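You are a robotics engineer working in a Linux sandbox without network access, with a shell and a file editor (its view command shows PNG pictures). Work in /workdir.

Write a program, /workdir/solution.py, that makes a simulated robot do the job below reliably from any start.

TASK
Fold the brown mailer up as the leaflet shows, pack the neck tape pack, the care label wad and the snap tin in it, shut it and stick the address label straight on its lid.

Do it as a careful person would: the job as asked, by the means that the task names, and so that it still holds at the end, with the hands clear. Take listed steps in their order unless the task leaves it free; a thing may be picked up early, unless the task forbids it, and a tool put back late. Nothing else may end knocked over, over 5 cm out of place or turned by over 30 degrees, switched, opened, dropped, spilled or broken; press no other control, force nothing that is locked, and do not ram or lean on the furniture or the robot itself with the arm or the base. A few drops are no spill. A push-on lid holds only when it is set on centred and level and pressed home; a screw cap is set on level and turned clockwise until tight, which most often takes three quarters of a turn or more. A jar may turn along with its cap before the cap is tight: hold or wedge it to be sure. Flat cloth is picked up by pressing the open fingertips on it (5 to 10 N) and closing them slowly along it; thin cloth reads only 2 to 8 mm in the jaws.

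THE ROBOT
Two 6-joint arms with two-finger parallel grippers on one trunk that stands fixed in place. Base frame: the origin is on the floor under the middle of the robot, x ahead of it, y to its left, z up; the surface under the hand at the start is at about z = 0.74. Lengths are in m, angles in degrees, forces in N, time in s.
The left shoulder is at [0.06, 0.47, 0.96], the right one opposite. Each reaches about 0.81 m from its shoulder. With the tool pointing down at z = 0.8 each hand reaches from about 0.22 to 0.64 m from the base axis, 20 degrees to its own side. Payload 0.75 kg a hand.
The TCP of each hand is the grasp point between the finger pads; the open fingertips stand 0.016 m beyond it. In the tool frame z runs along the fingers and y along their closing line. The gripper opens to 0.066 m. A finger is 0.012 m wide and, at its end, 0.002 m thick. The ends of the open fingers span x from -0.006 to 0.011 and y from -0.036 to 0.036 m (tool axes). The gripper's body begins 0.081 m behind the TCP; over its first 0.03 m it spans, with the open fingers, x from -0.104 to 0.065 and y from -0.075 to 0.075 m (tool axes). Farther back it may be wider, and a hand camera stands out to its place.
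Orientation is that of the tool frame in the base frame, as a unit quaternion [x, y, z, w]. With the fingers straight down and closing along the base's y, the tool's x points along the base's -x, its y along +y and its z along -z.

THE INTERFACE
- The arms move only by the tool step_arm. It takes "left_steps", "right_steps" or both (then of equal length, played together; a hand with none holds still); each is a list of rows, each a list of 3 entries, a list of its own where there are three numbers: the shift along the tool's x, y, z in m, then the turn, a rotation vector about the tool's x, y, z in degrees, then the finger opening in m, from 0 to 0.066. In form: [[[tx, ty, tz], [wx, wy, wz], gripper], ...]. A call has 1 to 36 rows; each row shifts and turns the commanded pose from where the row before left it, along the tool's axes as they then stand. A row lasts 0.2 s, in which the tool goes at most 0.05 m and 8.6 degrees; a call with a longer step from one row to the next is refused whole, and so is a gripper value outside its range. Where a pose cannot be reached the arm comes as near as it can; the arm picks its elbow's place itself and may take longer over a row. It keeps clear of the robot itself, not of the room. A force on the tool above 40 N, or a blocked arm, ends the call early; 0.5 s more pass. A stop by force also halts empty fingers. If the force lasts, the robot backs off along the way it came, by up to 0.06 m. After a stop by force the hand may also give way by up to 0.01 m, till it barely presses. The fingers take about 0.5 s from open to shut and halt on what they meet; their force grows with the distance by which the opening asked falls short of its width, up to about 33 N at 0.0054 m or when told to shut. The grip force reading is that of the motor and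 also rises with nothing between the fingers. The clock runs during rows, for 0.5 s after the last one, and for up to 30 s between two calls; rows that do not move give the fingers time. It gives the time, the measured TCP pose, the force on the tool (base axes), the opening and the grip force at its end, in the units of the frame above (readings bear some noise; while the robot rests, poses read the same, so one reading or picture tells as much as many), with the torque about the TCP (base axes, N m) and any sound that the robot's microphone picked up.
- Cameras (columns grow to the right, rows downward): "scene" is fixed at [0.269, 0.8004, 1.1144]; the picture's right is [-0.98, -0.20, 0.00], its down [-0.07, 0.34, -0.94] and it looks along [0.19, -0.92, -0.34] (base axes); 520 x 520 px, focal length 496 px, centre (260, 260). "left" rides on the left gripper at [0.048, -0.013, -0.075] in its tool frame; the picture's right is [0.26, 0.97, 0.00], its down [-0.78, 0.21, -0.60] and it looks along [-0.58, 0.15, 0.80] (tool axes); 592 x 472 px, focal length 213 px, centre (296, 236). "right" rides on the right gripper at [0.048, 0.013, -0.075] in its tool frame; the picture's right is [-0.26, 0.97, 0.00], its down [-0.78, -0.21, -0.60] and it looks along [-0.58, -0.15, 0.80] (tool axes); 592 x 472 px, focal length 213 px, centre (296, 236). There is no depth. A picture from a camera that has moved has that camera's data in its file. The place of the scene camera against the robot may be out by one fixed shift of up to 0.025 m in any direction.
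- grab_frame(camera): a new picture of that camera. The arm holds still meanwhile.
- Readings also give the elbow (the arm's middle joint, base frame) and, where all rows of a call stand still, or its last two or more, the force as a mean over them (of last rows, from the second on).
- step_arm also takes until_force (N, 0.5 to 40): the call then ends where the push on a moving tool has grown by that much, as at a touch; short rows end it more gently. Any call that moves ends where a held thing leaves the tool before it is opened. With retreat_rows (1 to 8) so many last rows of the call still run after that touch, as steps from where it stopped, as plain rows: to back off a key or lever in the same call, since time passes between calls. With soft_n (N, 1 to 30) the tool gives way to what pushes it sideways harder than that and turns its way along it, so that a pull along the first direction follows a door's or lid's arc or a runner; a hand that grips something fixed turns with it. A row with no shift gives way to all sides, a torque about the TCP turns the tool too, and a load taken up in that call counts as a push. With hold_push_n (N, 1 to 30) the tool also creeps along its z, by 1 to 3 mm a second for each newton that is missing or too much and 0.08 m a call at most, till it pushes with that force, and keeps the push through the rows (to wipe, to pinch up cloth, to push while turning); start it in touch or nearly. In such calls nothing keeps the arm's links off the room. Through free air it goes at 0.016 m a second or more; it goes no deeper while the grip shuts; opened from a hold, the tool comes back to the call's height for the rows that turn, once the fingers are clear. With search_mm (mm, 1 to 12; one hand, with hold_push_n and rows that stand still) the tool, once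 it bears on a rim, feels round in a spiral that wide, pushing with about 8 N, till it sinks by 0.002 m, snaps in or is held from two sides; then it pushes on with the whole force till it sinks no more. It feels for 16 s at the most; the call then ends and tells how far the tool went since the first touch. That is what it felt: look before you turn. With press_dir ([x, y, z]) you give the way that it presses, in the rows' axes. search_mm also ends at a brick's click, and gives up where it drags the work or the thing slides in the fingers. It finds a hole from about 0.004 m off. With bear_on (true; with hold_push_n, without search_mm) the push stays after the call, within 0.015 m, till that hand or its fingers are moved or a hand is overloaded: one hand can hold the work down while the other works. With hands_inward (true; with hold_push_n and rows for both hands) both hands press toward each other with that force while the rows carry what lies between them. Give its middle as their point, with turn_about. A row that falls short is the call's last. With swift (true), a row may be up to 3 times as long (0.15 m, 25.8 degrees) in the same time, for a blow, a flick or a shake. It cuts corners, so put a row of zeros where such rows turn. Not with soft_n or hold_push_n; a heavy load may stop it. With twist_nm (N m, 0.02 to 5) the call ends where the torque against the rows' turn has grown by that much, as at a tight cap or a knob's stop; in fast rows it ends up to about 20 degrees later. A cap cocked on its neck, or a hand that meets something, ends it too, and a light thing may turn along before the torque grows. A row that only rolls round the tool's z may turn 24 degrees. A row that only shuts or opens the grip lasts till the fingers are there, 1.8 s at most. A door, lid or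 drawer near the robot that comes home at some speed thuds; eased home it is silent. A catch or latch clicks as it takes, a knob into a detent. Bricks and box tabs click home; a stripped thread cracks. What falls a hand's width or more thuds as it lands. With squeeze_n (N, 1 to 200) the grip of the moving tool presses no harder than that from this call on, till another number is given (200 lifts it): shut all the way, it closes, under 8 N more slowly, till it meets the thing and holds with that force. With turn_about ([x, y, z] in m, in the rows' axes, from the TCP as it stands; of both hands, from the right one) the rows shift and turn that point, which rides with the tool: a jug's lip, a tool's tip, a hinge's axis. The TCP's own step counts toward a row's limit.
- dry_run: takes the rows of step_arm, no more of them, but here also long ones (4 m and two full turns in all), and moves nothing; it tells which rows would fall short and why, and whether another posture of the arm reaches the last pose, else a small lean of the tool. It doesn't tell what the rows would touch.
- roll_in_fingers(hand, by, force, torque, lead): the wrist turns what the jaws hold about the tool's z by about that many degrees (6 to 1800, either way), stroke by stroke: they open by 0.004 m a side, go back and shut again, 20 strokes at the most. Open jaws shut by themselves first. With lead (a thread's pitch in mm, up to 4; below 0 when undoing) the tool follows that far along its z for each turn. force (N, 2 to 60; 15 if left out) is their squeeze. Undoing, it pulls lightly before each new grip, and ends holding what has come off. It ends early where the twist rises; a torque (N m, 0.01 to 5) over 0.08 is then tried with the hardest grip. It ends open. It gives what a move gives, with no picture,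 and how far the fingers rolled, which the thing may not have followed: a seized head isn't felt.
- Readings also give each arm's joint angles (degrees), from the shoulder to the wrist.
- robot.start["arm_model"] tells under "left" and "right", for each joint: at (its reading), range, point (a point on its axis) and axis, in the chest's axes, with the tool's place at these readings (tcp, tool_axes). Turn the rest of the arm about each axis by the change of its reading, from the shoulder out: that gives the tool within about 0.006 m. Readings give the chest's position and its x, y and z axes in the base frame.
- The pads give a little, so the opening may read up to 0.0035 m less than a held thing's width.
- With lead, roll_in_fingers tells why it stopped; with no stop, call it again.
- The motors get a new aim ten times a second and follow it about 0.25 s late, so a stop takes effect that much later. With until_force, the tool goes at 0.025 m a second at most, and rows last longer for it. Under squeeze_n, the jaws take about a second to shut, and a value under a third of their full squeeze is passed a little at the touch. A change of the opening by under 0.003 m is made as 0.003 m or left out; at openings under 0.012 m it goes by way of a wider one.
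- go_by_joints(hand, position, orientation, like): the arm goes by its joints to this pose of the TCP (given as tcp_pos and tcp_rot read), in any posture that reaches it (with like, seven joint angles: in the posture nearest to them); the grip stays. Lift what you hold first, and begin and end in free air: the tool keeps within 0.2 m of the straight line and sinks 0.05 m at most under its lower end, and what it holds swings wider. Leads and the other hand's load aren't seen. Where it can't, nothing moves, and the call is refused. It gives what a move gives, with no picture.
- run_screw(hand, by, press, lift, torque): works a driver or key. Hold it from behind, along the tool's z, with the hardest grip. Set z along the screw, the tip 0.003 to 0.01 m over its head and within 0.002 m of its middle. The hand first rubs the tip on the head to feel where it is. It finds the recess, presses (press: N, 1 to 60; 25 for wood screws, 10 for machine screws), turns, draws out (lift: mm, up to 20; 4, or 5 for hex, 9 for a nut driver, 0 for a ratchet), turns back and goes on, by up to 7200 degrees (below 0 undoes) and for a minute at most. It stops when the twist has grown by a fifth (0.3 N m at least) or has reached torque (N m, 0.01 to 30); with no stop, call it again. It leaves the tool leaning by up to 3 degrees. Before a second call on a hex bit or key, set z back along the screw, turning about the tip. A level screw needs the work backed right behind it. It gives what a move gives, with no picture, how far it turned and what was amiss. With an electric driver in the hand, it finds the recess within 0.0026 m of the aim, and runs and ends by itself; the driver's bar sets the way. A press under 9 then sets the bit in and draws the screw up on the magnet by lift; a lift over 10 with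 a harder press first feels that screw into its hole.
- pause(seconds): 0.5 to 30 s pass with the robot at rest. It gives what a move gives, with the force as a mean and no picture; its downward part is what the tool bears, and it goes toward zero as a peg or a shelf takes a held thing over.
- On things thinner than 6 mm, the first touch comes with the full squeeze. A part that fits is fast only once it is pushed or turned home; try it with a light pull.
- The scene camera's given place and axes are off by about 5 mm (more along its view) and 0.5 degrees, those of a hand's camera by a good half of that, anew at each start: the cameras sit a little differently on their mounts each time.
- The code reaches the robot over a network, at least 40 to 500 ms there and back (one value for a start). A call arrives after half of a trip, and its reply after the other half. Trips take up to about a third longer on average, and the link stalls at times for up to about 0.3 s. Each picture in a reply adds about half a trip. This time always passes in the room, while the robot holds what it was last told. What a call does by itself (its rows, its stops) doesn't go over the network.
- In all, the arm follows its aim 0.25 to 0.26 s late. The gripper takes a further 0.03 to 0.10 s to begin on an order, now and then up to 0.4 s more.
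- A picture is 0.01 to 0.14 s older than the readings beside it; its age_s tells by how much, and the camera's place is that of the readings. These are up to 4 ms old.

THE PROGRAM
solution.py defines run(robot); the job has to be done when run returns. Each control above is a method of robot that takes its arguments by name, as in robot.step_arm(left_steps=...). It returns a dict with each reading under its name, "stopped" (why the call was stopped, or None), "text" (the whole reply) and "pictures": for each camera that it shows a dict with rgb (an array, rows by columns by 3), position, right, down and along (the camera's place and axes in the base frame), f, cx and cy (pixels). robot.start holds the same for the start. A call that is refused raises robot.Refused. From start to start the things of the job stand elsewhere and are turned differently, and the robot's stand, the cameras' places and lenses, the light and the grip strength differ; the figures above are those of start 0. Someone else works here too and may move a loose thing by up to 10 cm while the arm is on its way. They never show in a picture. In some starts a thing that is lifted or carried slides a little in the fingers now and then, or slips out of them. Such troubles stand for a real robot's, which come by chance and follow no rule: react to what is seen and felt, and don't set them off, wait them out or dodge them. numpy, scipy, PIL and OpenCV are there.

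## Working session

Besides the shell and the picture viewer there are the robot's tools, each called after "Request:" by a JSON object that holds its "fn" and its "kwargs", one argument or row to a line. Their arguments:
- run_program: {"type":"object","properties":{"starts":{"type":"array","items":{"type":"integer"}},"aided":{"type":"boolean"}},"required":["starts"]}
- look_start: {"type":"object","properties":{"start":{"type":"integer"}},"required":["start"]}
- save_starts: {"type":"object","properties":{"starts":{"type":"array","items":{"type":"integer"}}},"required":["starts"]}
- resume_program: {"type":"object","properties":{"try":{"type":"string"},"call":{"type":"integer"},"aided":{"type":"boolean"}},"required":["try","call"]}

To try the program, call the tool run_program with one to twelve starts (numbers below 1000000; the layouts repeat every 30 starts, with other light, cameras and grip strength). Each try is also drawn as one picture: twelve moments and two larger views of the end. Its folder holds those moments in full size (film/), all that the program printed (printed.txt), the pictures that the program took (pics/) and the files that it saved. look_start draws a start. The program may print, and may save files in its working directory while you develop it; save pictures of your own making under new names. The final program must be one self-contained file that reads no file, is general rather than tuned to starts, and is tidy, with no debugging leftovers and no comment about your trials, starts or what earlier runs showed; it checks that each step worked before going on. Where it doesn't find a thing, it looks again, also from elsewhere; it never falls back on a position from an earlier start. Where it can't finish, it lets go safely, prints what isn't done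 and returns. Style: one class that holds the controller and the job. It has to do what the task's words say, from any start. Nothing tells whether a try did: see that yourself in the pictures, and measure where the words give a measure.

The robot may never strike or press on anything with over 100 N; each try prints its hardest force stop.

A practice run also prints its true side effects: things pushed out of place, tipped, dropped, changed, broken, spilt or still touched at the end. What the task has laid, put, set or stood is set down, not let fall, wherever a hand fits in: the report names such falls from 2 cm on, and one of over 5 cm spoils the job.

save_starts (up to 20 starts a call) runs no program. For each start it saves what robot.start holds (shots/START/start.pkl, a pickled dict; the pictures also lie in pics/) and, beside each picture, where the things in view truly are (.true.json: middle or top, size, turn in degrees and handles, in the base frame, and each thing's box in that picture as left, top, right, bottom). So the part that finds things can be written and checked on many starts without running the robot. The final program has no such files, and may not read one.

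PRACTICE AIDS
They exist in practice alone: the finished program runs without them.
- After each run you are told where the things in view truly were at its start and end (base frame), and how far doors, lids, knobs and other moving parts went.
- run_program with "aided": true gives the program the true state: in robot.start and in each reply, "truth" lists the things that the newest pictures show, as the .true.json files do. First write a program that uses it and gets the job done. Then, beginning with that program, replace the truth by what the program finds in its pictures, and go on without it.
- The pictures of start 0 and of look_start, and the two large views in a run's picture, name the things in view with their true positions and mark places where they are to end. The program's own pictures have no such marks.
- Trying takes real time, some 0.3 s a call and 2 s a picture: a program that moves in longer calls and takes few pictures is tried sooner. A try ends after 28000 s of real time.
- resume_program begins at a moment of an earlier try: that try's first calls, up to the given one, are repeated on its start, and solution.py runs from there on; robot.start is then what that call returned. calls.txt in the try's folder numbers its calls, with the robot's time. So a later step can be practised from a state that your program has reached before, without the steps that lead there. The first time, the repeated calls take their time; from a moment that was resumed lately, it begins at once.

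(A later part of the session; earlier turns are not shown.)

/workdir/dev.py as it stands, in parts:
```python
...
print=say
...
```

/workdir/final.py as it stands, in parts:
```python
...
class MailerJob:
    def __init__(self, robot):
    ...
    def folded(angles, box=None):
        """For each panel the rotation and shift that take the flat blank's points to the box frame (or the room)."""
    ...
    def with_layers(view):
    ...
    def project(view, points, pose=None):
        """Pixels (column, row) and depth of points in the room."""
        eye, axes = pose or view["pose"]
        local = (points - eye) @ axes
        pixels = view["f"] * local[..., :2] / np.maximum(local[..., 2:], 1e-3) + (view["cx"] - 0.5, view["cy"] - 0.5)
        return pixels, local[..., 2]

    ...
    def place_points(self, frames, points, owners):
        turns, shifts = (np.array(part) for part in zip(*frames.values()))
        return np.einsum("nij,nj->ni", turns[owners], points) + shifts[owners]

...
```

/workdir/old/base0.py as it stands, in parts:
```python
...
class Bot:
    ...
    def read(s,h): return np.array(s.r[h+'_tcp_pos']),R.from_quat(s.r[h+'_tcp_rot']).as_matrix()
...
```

Request:
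{"fn": "run_program", "kwargs": {
  "starts": [195,34,47,36,12,20]
}}

```text
start 195: the program ran to its end; ended at 1351 s after 647 calls; force stops 0; side effects: none; picture: runs/135_start195/film.png
truly, at the start (base frame, m): brown mailer middle [0.356, 0.131, 0.741], turned -63.0 degrees; neck tape pack middle [0.504, 0.394, 0.756], turned -164.0 degrees; brown mailer inside top [0.359, 0.133, 0.743], turned -63.0 degrees; care label wad middle [0.46, 0.525, 0.757], turned -157.0 degrees; snap tin middle [0.478, 0.46, 0.757], turned -161.0 degrees; address label middle [0.349, -0.234, 0.816], turned -76.0 degrees; brown mailer right front ear middle [0.33, -0.01, 0.741], turned to -0.0 degrees (shut 90.0, open 0.0); brown mailer front wall middle [0.277, 0.092, 0.741], turned to 0.0 degrees (shut 90.0, open 0.0); brown mailer right outer wall middle [0.412, 0.02, 0.741], turned to -0.0 degrees (shut 90.0, open 0.0); brown mailer right wall top middle [0.427, -0.012, 0.741], turned to 0.0 degrees (shut 90.0, open 0.0); brown mailer right inner wall middle [0.442, -0.042, 0.741], turned to 0.0 degrees (shut 90.0, open 0.0); brown mailer left back ear middle [0.382, 0.273, 0.741], turned to 0.0 degrees (shut 90.0, open 0.0); brown mailer left inner wall middle [0.269, 0.305, 0.741], turned to 0.0 degrees (shut 90.0, open 0.0); trim board middle [0.482, 0.459, 0.744], turned -161.0 degrees; brown mailer left front ear middle [0.227, 0.196, 0.741], turned to -0.0 degrees (shut 90.0, open 0.0); brown mailer left lid wing middle [0.465, 0.304, 0.741], turned to 0.0 degrees (shut 90.0, open 0.0)
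truly, at the end (base frame, m): address label middle [0.334, 0.067, 0.804], turned -86.0 degrees; brown mailer left wall top middle [0.328, 0.153, 0.805], turned to 87.9 degrees (shut 90.0, open 0.0); brown mailer right wall top middle [0.344, -0.026, 0.805], turned to 87.7 degrees (shut 90.0, open 0.0); brown mailer left outer wall middle [0.328, 0.157, 0.773], turned to 89.6 degrees (shut 90.0, open 0.0); brown mailer left inner wall middle [0.328, 0.15, 0.774], turned to 91.4 degrees (shut 90.0, open 0.0); brown mailer left lid wing middle [0.33, 0.143, 0.779], turned to 95.6 degrees (shut 90.0, open 0.0); label feeder middle [0.407, -0.219, 0.777], turned -77.0 degrees; brown mailer right outer wall middle [0.344, -0.03, 0.773], turned to 89.6 degrees (shut 90.0, open 0.0); brown mailer right lid wing middle [0.344, -0.017, 0.779], turned to 91.6 degrees (shut 90.0, open 0.0); brown mailer right inner wall middle [0.343, -0.023, 0.774], turned to 91.7 degrees (shut 90.0, open 0.0); brown mailer lid middle [0.336, 0.064, 0.802], turned to 91.3 degrees (shut 90.0, open 0.0); brown mailer front wall middle [0.279, 0.059, 0.773], turned to 89.3 degrees (shut 90.0, open 0.0); brown mailer tuck flap middle [0.282, 0.059, 0.772], turned to 88.3 degrees (shut 90.0, open 0.0); trim board middle [0.482, 0.459, 0.744], turned -161.0 degrees; pressing cloth middle [0.47, -0.409, 0.762], its own corners [[0.421, -0.491, 0.75], [0.524, -0.483, 0.748], [0.528, -0.334, 0.767], [0.391, -0.345, 0.796]], 35% lying open; cloth dish middle [0.47, -0.42, 0.752], turned -90.0 degrees
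truly, parts that move: brown mailer right front ear turns from 90 (shut) to 0 (open) degrees: -0 at the start, -61.1 to 142 on the way, 89.5 at the end; brown mailer front wall turns from 90 (shut) to 0 (open) degrees: 0 at the start, 0 to 156.7 on the way, 89.3 at the end; brown mailer right outer wall turns from 90 (shut) to 0 (open) degrees: -0 at the start, -1.6 to 90.4 on the way, 89.6 at the end; brown mailer right wall top turns from 90 (shut) to 0 (open) degrees: 0 at the start, -0.1 to 99.8 on the way, 87.7 at the end; brown mailer right inner wall turns from 90 (shut) to 0 (open) degrees: 0 at the start, -0.1 to 115 on the way, 91.7 at the end; brown mailer left back ear turns from 90 (shut) to 0 (open) degrees: 0 at the start, -77.7 to 145.7 on the way, 89.5 at the end; brown mailer left inner wall turns from 90 (shut) to 0 (open) degrees: 0 at the start, -0.1 to 113.8 on the way, 91.4 at the end; brown mailer left front ear turns from 90 (shut) to 0 (open) degrees: -0 at the start, -29.2 to 142.4 on the way, 89.5 at the end

start 34: the program ran to its end; ended at 1233 s after 620 calls; force stops 0; side effects: none; picture: runs/135_start34/film.png
truly, at the start (base frame, m): brown mailer middle [0.327, 0.123, 0.741], turned -95.0 degrees; neck tape pack middle [0.38, 0.443, 0.756], turned 68.0 degrees; brown mailer inside top [0.331, 0.122, 0.743], turned -95.0 degrees; care label wad middle [0.51, 0.399, 0.757], turned 75.0 degrees; snap tin middle [0.448, 0.424, 0.757], turned 71.0 degrees; address label middle [0.372, -0.257, 0.816], turned -78.0 degrees; brown mailer right outer wall middle [0.316, -0.002, 0.741], turned to -0.0 degrees (shut 90.0, open 0.0); brown mailer right front ear middle [0.23, 0.016, 0.741], turned to -0.0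 degrees (shut 90.0, open 0.0); brown mailer right wall top middle [0.313, -0.037, 0.741], turned to 0.0 degrees (shut 90.0, open 0.0); brown mailer right inner wall middle [0.31, -0.071, 0.741], turned to 0.0 degrees (shut 90.0, open 0.0); brown mailer front wall middle [0.239, 0.13, 0.741], turned to 0.0 degrees (shut 90.0, open 0.0); brown mailer right back ear middle [0.403, 0.001, 0.741], turned to 0.0 degrees (shut 90.0, open 0.0); brown mailer back wall middle [0.414, 0.115, 0.741], turned to -0.0 degrees (shut 90.0, open 0.0); trim board middle [0.444, 0.421, 0.744], turned 71.0 degrees; brown mailer left inner wall middle [0.343, 0.316, 0.741], turned to 0.0 degrees (shut 90.0, open 0.0); brown mailer right lid wing middle [0.492, 0.003, 0.741], turned to 0.0 degrees (shut 90.0, open 0.0)
truly, at the end (base frame, m): address label middle [0.355, 0.063, 0.804], turned -80.0 degrees; brown mailer left wall top middle [0.34, 0.151, 0.805], turned to 88.3 degrees (shut 90.0, open 0.0); brown mailer right wall top middle [0.372, -0.027, 0.804], turned to 92.1 degrees (shut 90.0, open 0.0); brown mailer left outer wall middle [0.339, 0.154, 0.773], turned to 89.6 degrees (shut 90.0, open 0.0); brown mailer left lid wing middle [0.342, 0.142, 0.779], turned to 93.1 degrees (shut 90.0, open 0.0); brown mailer left inner wall middle [0.34, 0.147, 0.774], turned to 91.0 degrees (shut 90.0, open 0.0); brown mailer right outer wall middle [0.373, -0.03, 0.773], turned to 89.6 degrees (shut 90.0, open 0.0); label feeder middle [0.431, -0.244, 0.777], turned -79.0 degrees; brown mailer right lid wing middle [0.371, -0.017, 0.779], turned to 94.0 degrees (shut 90.0, open 0.0); brown mailer right inner wall middle [0.371, -0.023, 0.773], turned to 87.2 degrees (shut 90.0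, open 0.0); brown mailer lid middle [0.356, 0.062, 0.802], turned to 91.3 degrees (shut 90.0, open 0.0); brown mailer front wall middle [0.3, 0.052, 0.773], turned to 89.2 degrees (shut 90.0, open 0.0); brown mailer tuck flap middle [0.303, 0.053, 0.772], turned to 88.3 degrees (shut 90.0, open 0.0); brown mailer back wall middle [0.411, 0.072, 0.773], turned to 91.2 degrees (shut 90.0, open 0.0); trim board middle [0.444, 0.421, 0.744], turned 71.0 degrees; pressing cloth middle [0.471, -0.458, 0.762], its own corners [[0.421, -0.541, 0.75], [0.525, -0.533, 0.748], [0.528, -0.384, 0.767], [0.392, -0.395, 0.796]], 35% lying open
truly, parts that move: brown mailer right outer wall turns from 90 (shut) to 0 (open) degrees: -0 at the start, -0.7 to 90.3 on the way, 89.6 at the end; brown mailer right front ear turns from 90 (shut) to 0 (open) degrees: -0 at the start, -53.4 to 144.8 on the way, 89.5 at the end; brown mailer right wall top turns from 90 (shut) to 0 (open) degrees: 0 at the start, -0.6 to 98.2 on the way, 92.1 at the end; brown mailer right inner wall turns from 90 (shut) to 0 (open) degrees: 0 at the start, -0.1 to 114.1 on the way, 87.2 at the end; brown mailer front wall turns from 90 (shut) to 0 (open) degrees: 0 at the start, 0 to 155.7 on the way, 89.2 at the end; brown mailer right back ear turns from 90 (shut) to 0 (open) degrees: 0 at the start, -41.6 to 144.9 on the way, 89.5 at the end; brown mailer back wall turns from 90 (shut) to 0 (open) degrees: -0 at the start, -0 to 162.7 on the way, 91.2 at the end; brown mailer left inner wall turns from 90 (shut) to 0 (open) degrees: 0 at the start, -0.6 to 114.6 on the way, 91 at the end

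start 47: the program ran to its end; ended at 875 s after 347 calls; force stops 0; side effects: none; picture: runs/135_start47/film.png
truly, at the start (base frame, m): brown mailer middle [0.351, 0.128, 0.741], turned -71.0 degrees; neck tape pack middle [0.351, 0.501, 0.756], turned 11.0 degrees; brown mailer inside top [0.355, 0.13, 0.743], turned -71.0 degrees; care label wad middle [0.383, 0.367, 0.757], turned 18.0 degrees; snap tin middle [0.371, 0.433, 0.757], turned 14.0 degrees; address label middle [0.364, -0.214, 0.816], turned -67.0 degrees; brown mailer right front ear middle [0.307, -0.009, 0.741], turned to -0.0 degrees (shut 90.0, open 0.0); brown mailer front wall middle [0.268, 0.099, 0.741], turned to 0.0 degrees (shut 90.0, open 0.0); brown mailer right outer wall middle [0.392, 0.01, 0.741], turned to -0.0 degrees (shut 90.0, open 0.0); brown mailer right wall top middle [0.404, -0.023, 0.741], turned to 0.0 degrees (shut 90.0, open 0.0); brown mailer right inner wall middle [0.415, -0.055, 0.741], turned to 0.0 degrees (shut 90.0, open 0.0); brown mailer right back ear middle [0.471, 0.048, 0.741], turned to 0.0 degrees (shut 90.0, open 0.0); brown mailer back wall middle [0.434, 0.157, 0.741], turned to -0.0 degrees (shut 90.0, open 0.0); brown mailer left front ear middle [0.231, 0.208, 0.741], turned to -0.0 degrees (shut 90.0, open 0.0); brown mailer left inner wall middle [0.287, 0.311, 0.741], turned to 0.0 degrees (shut 90.0, open 0.0); trim board middle [0.367, 0.435, 0.744], turned 14.0 degrees
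truly, at the end (base frame, m): brown mailer middle [0.321, 0.103, 0.741], turned -74.0 degrees; neck tape pack middle [0.351, 0.501, 0.756], turned 11.0 degrees; brown mailer inside top [0.324, 0.104, 0.743], turned -74.0 degrees; care label wad middle [0.383, 0.367, 0.757], turned 18.0 degrees; snap tin middle [0.371, 0.433, 0.757], turned 14.0 degrees; address label middle [0.364, -0.214, 0.816], turned -67.0 degrees; brown mailer front wall middle [0.263, 0.087, 0.772], turned to 83.2 degrees (shut 90.0, open 0.0); brown mailer left front ear middle [0.262, 0.183, 0.774], turned to 84.4 degrees (shut 90.0, open 0.0); brown mailer back wall middle [0.377, 0.119, 0.773], turned to 86.8 degrees (shut 90.0, open 0.0); brown mailer right front ear middle [0.311, 0.005, 0.774], turned to 85.2 degrees (shut 90.0, open 0.0); brown mailer left back ear middle [0.328, 0.2, 0.773], turned to 87.1 degrees (shut 90.0, open 0.0); brown mailer right back ear middle [0.377, 0.023, 0.773], turned to 84.7 degrees (shut 90.0, open 0.0); brown mailer lid middle [0.409, 0.128, 0.85], turned to -31.3 degrees (shut 90.0, open 0.0); brown mailer left outer wall middle [0.287, 0.224, 0.742], turned to 0.0 degrees (shut 90.0, open 0.0); brown mailer right outer wall middle [0.354, -0.017, 0.742], turned to 0.0 degrees (shut 90.0, open 0.0); brown mailer left lid wing middle [0.376, 0.227, 0.854], turned to 16.1 degrees (shut 90.0, open 0.0)
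truly, parts that move: brown mailer right front ear turns from 90 (shut) to 0 (open) degrees: -0 at the start, -65.3 to 143.2 on the way, 85.2 at the end; brown mailer front wall turns from 90 (shut) to 0 (open) degrees: 0 at the start, 0 to 158.4 on the way, 83.2 at the end; brown mailer right outer wall turns from 90 (shut) to 0 (open) degrees: -0 at the start, -1.5 to 0.9 on the way, 0 at the end; brown mailer right wall top turns from 90 (shut) to 0 (open) degrees: 0 at the start, -0.1 to 1.3 on the way, -0 at the end; brown mailer right inner wall turns from 90 (shut) to 0 (open) degrees: 0 at the start, -0.2 to 0.1 on the way, 0 at the end; brown mailer right back ear turns from 90 (shut) to 0 (open) degrees: 0 at the start, -45.2 to 142.6 on the way, 84.7 at the end; brown mailer back wall turns from 90 (shut) to 0 (open) degrees: -0 at the start, -0 to 163.2 on the way, 86.8 at the end; brown mailer left front ear turns from 90 (shut) to 0 (open) degrees: -0 at the start, -33.2 to 142 on the way, 84.4 at the end

start 36: the program ran to its end; ended at 1369 s after 666 calls; force stops 0; side effects: none; picture: runs/135_start36/film.png
truly, at the start (base frame, m): brown mailer middle [0.31, -0.037, 0.741], turned -93.0 degrees; neck tape pack middle [0.534, 0.304, 0.756], turned -97.0 degrees; brown mailer inside top [0.314, -0.037, 0.743], turned -93.0 degrees; care label wad middle [0.397, 0.313, 0.757], turned -90.0 degrees; snap tin middle [0.463, 0.305, 0.757], turned -94.0 degrees; address label middle [0.4, -0.252, 0.816], turned -110.0 degrees; brown mailer back wall middle [0.398, -0.041, 0.741], turned to -0.0 degrees (shut 90.0, open 0.0); trim board middle [0.467, 0.308, 0.744], turned -94.0 degrees; brown mailer right back ear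 middle [0.392, -0.156, 0.741], turned to 0.0 degrees (shut 90.0, open 0.0); brown mailer left back ear middle [0.402, 0.074, 0.741], turned to 0.0 degrees (shut 90.0, open 0.0); brown mailer right outer wall middle [0.305, -0.162, 0.741], turned to -0.0 degrees (shut 90.0, open 0.0); brown mailer lid middle [0.485, -0.045, 0.741], turned to -0.0 degrees (shut 90.0, open 0.0); brown mailer front wall middle [0.223, -0.033, 0.741], turned to 0.0 degrees (shut 90.0, open 0.0); brown mailer left outer wall middle [0.316, 0.088, 0.741], turned to -0.0 degrees (shut 90.0, open 0.0); brown mailer right wall top middle [0.303, -0.197, 0.741], turned to 0.0 degrees (shut 90.0, open 0.0); brown mailer right lid wing middle [0.48, -0.15, 0.741], turned to 0.0 degrees (shut 90.0, open 0.0)
truly, at the end (base frame, m): address label middle [0.344, 0.035, 0.804], turned -85.0 degrees; brown mailer right wall top middle [0.355, -0.056, 0.804], turned to 94.1 degrees (shut 90.0, open 0.0); brown mailer left wall top middle [0.336, 0.124, 0.805], turned to 90.3 degrees (shut 90.0, open 0.0); brown mailer right outer wall middle [0.355, -0.059, 0.773], turned to 89.6 degrees (shut 90.0, open 0.0); brown mailer left outer wall middle [0.335, 0.127, 0.773], turned to 89.6 degrees (shut 90.0, open 0.0); brown mailer right lid wing middle [0.354, -0.045, 0.779], turned to 96.5 degrees (shut 90.0, open 0.0); brown mailer right inner wall middle [0.354, -0.052, 0.773], turned to 85.2 degrees (shut 90.0, open 0.0); brown mailer left inner wall middle [0.336, 0.12, 0.773], turned to 89.1 degrees (shut 90.0, open 0.0); brown mailer left lid wing middle [0.338, 0.113, 0.779], turned to 95.8 degrees (shut 90.0, open 0.0); label feeder middle [0.457, -0.272, 0.777], turned -110.0 degrees; brown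 mailer lid middle [0.346, 0.034, 0.802], turned to 91.3 degrees (shut 90.0, open 0.0); brown mailer front wall middle [0.289, 0.028, 0.773], turned to 89.3 degrees (shut 90.0, open 0.0); brown mailer tuck flap middle [0.292, 0.028, 0.772], turned to 88.3 degrees (shut 90.0, open 0.0); brown mailer back wall middle [0.401, 0.04, 0.773], turned to 91.1 degrees (shut 90.0, open 0.0); trim board middle [0.476, 0.311, 0.744], turned -92.0 degrees; pressing cloth middle [0.471, -0.508, 0.762], its own corners [[0.421, -0.591, 0.75], [0.525, -0.583, 0.748], [0.528, -0.434, 0.767], [0.392, -0.445, 0.796]], 35% lying open
truly, parts that move: brown mailer back wall turns from 90 (shut) to 0 (open) degrees: -0 at the start, -0 to 162.7 on the way, 91.1 at the end; brown mailer right back ear turns from 90 (shut) to 0 (open) degrees: 0 at the start, -42.6 to 145.4 on the way, 89.5 at the end; brown mailer left back ear turns from 90 (shut) to 0 (open) degrees: 0 at the start, -78.8 to 145.7 on the way, 89.5 at the end; brown mailer right outer wall turns from 90 (shut) to 0 (open) degrees: -0 at the start, -1.3 to 90.4 on the way, 89.6 at the end; brown mailer lid turns from 90 (shut) to 0 (open) degrees: -0 at the start, -58.6 to 91.5 on the way, 91.3 at the end; brown mailer front wall turns from 90 (shut) to 0 (open) degrees: 0 at the start, 0 to 157.6 on the way, 89.3 at the end; brown mailer left outer wall turns from 90 (shut) to 0 (open) degrees: -0 at the start, -1.3 to 90.4 on the way, 89.6 at the end; brown mailer right wall top turns from 90 (shut) to 0 (open) degrees: 0 at the start, -1.3 to 98 on the way, 94.1 at the end

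start 12: the program ran to its end; ended at 1483 s after 699 calls; force stops 0; side effects: none; picture: runs/135_start12/film.png
truly, at the start (base frame, m): brown mailer middle [0.319, 0.144, 0.741], turned -128.0 degrees; neck tape pack middle [0.52, 0.379, 0.756], turned -165.0 degrees; brown mailer inside top [0.322, 0.142, 0.743], turned -128.0 degrees; care label wad middle [0.478, 0.51, 0.757], turned -158.0 degrees; snap tin middle [0.495, 0.445, 0.757], turned -162.0 degrees; address label middle [0.374, -0.208, 0.816], turned -57.0 degrees; brown mailer right outer wall middle [0.243, 0.046, 0.741], turned to -0.0 degrees (shut 90.0, open 0.0); brown mailer right back ear middle [0.317, 0.001, 0.741], turned to 0.0 degrees (shut 90.0, open 0.0); brown mailer right wall top middle [0.221, 0.018, 0.741], turned to 0.0 degrees (shut 90.0, open 0.0); brown mailer right inner wall middle [0.2, -0.009, 0.741], turned to 0.0 degrees (shut 90.0, open 0.0); brown mailer right front ear middle [0.18, 0.107, 0.741], turned to -0.0 degrees (shut 90.0, open 0.0); brown mailer back wall middle [0.389, 0.091, 0.741], turned to -0.0 degrees (shut 90.0, open 0.0); brown mailer front wall middle [0.25, 0.198, 0.741], turned to 0.0 degrees (shut 90.0, open 0.0); brown mailer right lid wing middle [0.393, -0.046, 0.741], turned to 0.0 degrees (shut 90.0, open 0.0); brown mailer lid middle [0.457, 0.038, 0.741], turned to -0.0 degrees (shut 90.0, open 0.0); brown mailer left back ear middle [0.458, 0.182, 0.741], turned to 0.0 degrees (shut 90.0, open 0.0)
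truly, at the end (base frame, m): address label middle [0.347, 0.096, 0.804], turned -81.0 degrees; brown mailer right wall top middle [0.365, 0.005, 0.805], turned to 90.3 degrees (shut 90.0, open 0.0); brown mailer left wall top middle [0.334, 0.183, 0.805], turned to 87.3 degrees (shut 90.0, open 0.0); label feeder middle [0.424, -0.174, 0.777], turned -58.0 degrees; brown mailer left outer wall middle [0.334, 0.186, 0.773], turned to 89.6 degrees (shut 90.0, open 0.0); brown mailer right outer wall middle [0.365, 0.001, 0.773], turned to 89.6 degrees (shut 90.0, open 0.0); brown mailer right lid wing middle [0.364, 0.015, 0.779], turned to 94.2 degrees (shut 90.0, open 0.0); brown mailer left lid wing middle [0.337, 0.173, 0.779], turned to 93.7 degrees (shut 90.0, open 0.0); brown mailer left inner wall middle [0.335, 0.179, 0.774], turned to 92.1 degrees (shut 90.0, open 0.0); brown mailer right inner wall middle [0.364, 0.009, 0.773], turned to 89.1 degrees (shut 90.0, open 0.0); brown mailer lid middle [0.35, 0.094, 0.802], turned to 91.4 degrees (shut 90.0, open 0.0); brown mailer front wall middle [0.293, 0.084, 0.773], turned to 89.4 degrees (shut 90.0, open 0.0); brown mailer tuck flap middle [0.296, 0.085, 0.772], turned to 88.2 degrees (shut 90.0, open 0.0); brown mailer back wall middle [0.405, 0.103, 0.773], turned to 91.0 degrees (shut 90.0, open 0.0); trim board middle [0.5, 0.444, 0.744], turned -162.0 degrees; pressing cloth middle [0.47, -0.409, 0.762], its own corners [[0.421, -0.491, 0.75], [0.524, -0.483, 0.748], [0.528, -0.334, 0.767], [0.391, -0.345, 0.796]], 35% lying open
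truly, parts that move: brown mailer right outer wall turns from 90 (shut) to 0 (open) degrees: -0 at the start, -2.1 to 90.4 on the way, 89.6 at the end; brown mailer right back ear turns from 90 (shut) to 0 (open) degrees: 0 at the start, -45.2 to 146.2 on the way, 89.5 at the end; brown mailer right wall top turns from 90 (shut) to 0 (open) degrees: 0 at the start, -1.1 to 98.2 on the way, 90.3 at the end; brown mailer right inner wall turns from 90 (shut) to 0 (open) degrees: 0 at the start, -0.1 to 110.3 on the way, 89.1 at the end; brown mailer right front ear turns from 90 (shut) to 0 (open) degrees: -0 at the start, -30.7 to 142.9 on the way, 89.5 at the end; brown mailer back wall turns from 90 (shut) to 0 (open) degrees: -0 at the start, -0 to 163.1 on the way, 91 at the end; brown mailer front wall turns from 90 (shut) to 0 (open) degrees: 0 at the start, 0 to 149.5 on the way, 89.4 at the end; brown mailer right lid wing turns from 90 (shut) to 0 (open) degrees: 0 at the start, 0 to 162.1 on the way, 94.2 at the end

start 20: the program ran to its end; ended at 1289 s after 657 calls; force stops 0; side effects: none; picture: runs/135_start20/film.png
truly, at the start (base frame, m): brown mailer middle [0.303, 0.127, 0.741], turned -93.0 degrees; neck tape pack middle [0.301, 0.515, 0.756], turned 39.0 degrees; brown mailer inside top [0.307, 0.127, 0.743], turned -93.0 degrees; care label wad middle [0.393, 0.412, 0.757], turned 46.0 degrees; snap tin middle [0.351, 0.465, 0.757], turned 42.0 degrees; address label middle [0.343, -0.225, 0.816], turned -80.0 degrees; brown mailer right outer wall middle [0.296, 0.002, 0.741], turned to -0.0 degrees (shut 90.0, open 0.0); brown mailer right front ear middle [0.21, 0.017, 0.741], turned to -0.0 degrees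 (shut 90.0, open 0.0); brown mailer right wall top middle [0.294, -0.033, 0.741], turned to 0.0 degrees (shut 90.0, open 0.0); brown mailer front wall middle [0.215, 0.132, 0.741], turned to 0.0 degrees (shut 90.0, open 0.0); brown mailer right back ear middle [0.383, 0.007, 0.741], turned to 0.0 degrees (shut 90.0, open 0.0); brown mailer right inner wall middle [0.292, -0.067, 0.741], turned to 0.0 degrees (shut 90.0, open 0.0); brown mailer back wall middle [0.391, 0.122, 0.741], turned to -0.0 degrees (shut 90.0, open 0.0); brown mailer right lid wing middle [0.471, 0.012, 0.741], turned to 0.0 degrees (shut 90.0, open 0.0); brown mailer left outer wall middle [0.31, 0.252, 0.741], turned to -0.0 degrees (shut 90.0, open 0.0); brown mailer left front ear middle [0.223, 0.247, 0.741], turned to -0.0 degrees (shut 90.0, open 0.0)
truly, at the end (base frame, m): address label middle [0.382, 0.072, 0.804], turned -81.0 degrees; brown mailer left wall top middle [0.368, 0.161, 0.805], turned to 88.3 degrees (shut 90.0, open 0.0); brown mailer right wall top middle [0.398, -0.017, 0.804], turned to 94.0 degrees (shut 90.0, open 0.0); label feeder middle [0.403, -0.214, 0.777], turned -80.0 degrees; brown mailer left outer wall middle [0.367, 0.164, 0.773], turned to 89.6 degrees (shut 90.0, open 0.0); brown mailer right outer wall middle [0.398, -0.02, 0.773], turned to 89.6 degrees (shut 90.0, open 0.0); brown mailer left inner wall middle [0.369, 0.157, 0.774], turned to 91.0 degrees (shut 90.0, open 0.0); brown mailer left lid wing middle [0.371, 0.151, 0.779], turned to 95.8 degrees (shut 90.0, open 0.0); brown mailer right lid wing middle [0.397, -0.006, 0.779], turned to 95.8 degrees (shut 90.0, open 0.0); brown mailer right inner wall middle [0.397, -0.013, 0.773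], turned to 85.3 degrees (shut 90.0, open 0.0); brown mailer lid middle [0.383, 0.072, 0.802], turned to 91.4 degrees (shut 90.0, open 0.0); brown mailer front wall middle [0.327, 0.063, 0.773], turned to 89.4 degrees (shut 90.0, open 0.0); brown mailer tuck flap middle [0.33, 0.063, 0.772], turned to 88.1 degrees (shut 90.0, open 0.0); brown mailer back wall middle [0.438, 0.081, 0.773], turned to 91.0 degrees (shut 90.0, open 0.0); trim board middle [0.346, 0.464, 0.744], turned 42.0 degrees; pressing cloth middle [0.47, -0.409, 0.762], its own corners [[0.421, -0.491, 0.75], [0.524, -0.483, 0.748], [0.528, -0.334, 0.767], [0.391, -0.345, 0.796]], 35% lying open
truly, parts that move: brown mailer right outer wall turns from 90 (shut) to 0 (open) degrees: -0 at the start, -1.2 to 90.4 on the way, 89.6 at the end; brown mailer right front ear turns from 90 (shut) to 0 (open) degrees: -0 at the start, -66.3 to 140.5 on the way, 89.5 at the end; brown mailer right wall top turns from 90 (shut) to 0 (open) degrees: 0 at the start, -0.9 to 98 on the way, 94 at the end; brown mailer front wall turns from 90 (shut) to 0 (open) degrees: 0 at the start, 0 to 159.7 on the way, 89.4 at the end; brown mailer right back ear turns from 90 (shut) to 0 (open) degrees: 0 at the start, -44.7 to 145.4 on the way, 89.5 at the end; brown mailer right inner wall turns from 90 (shut) to 0 (open) degrees: 0 at the start, -0.1 to 111 on the way, 85.3 at the end; brown mailer back wall turns from 90 (shut) to 0 (open) degrees: -0 at the start, -0 to 162.3 on the way, 91 at the end; brown mailer right lid wing turns from 90 (shut) to 0 (open) degrees: 0 at the start, 0 to 161.7 on the way, 95.8 at the end
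```

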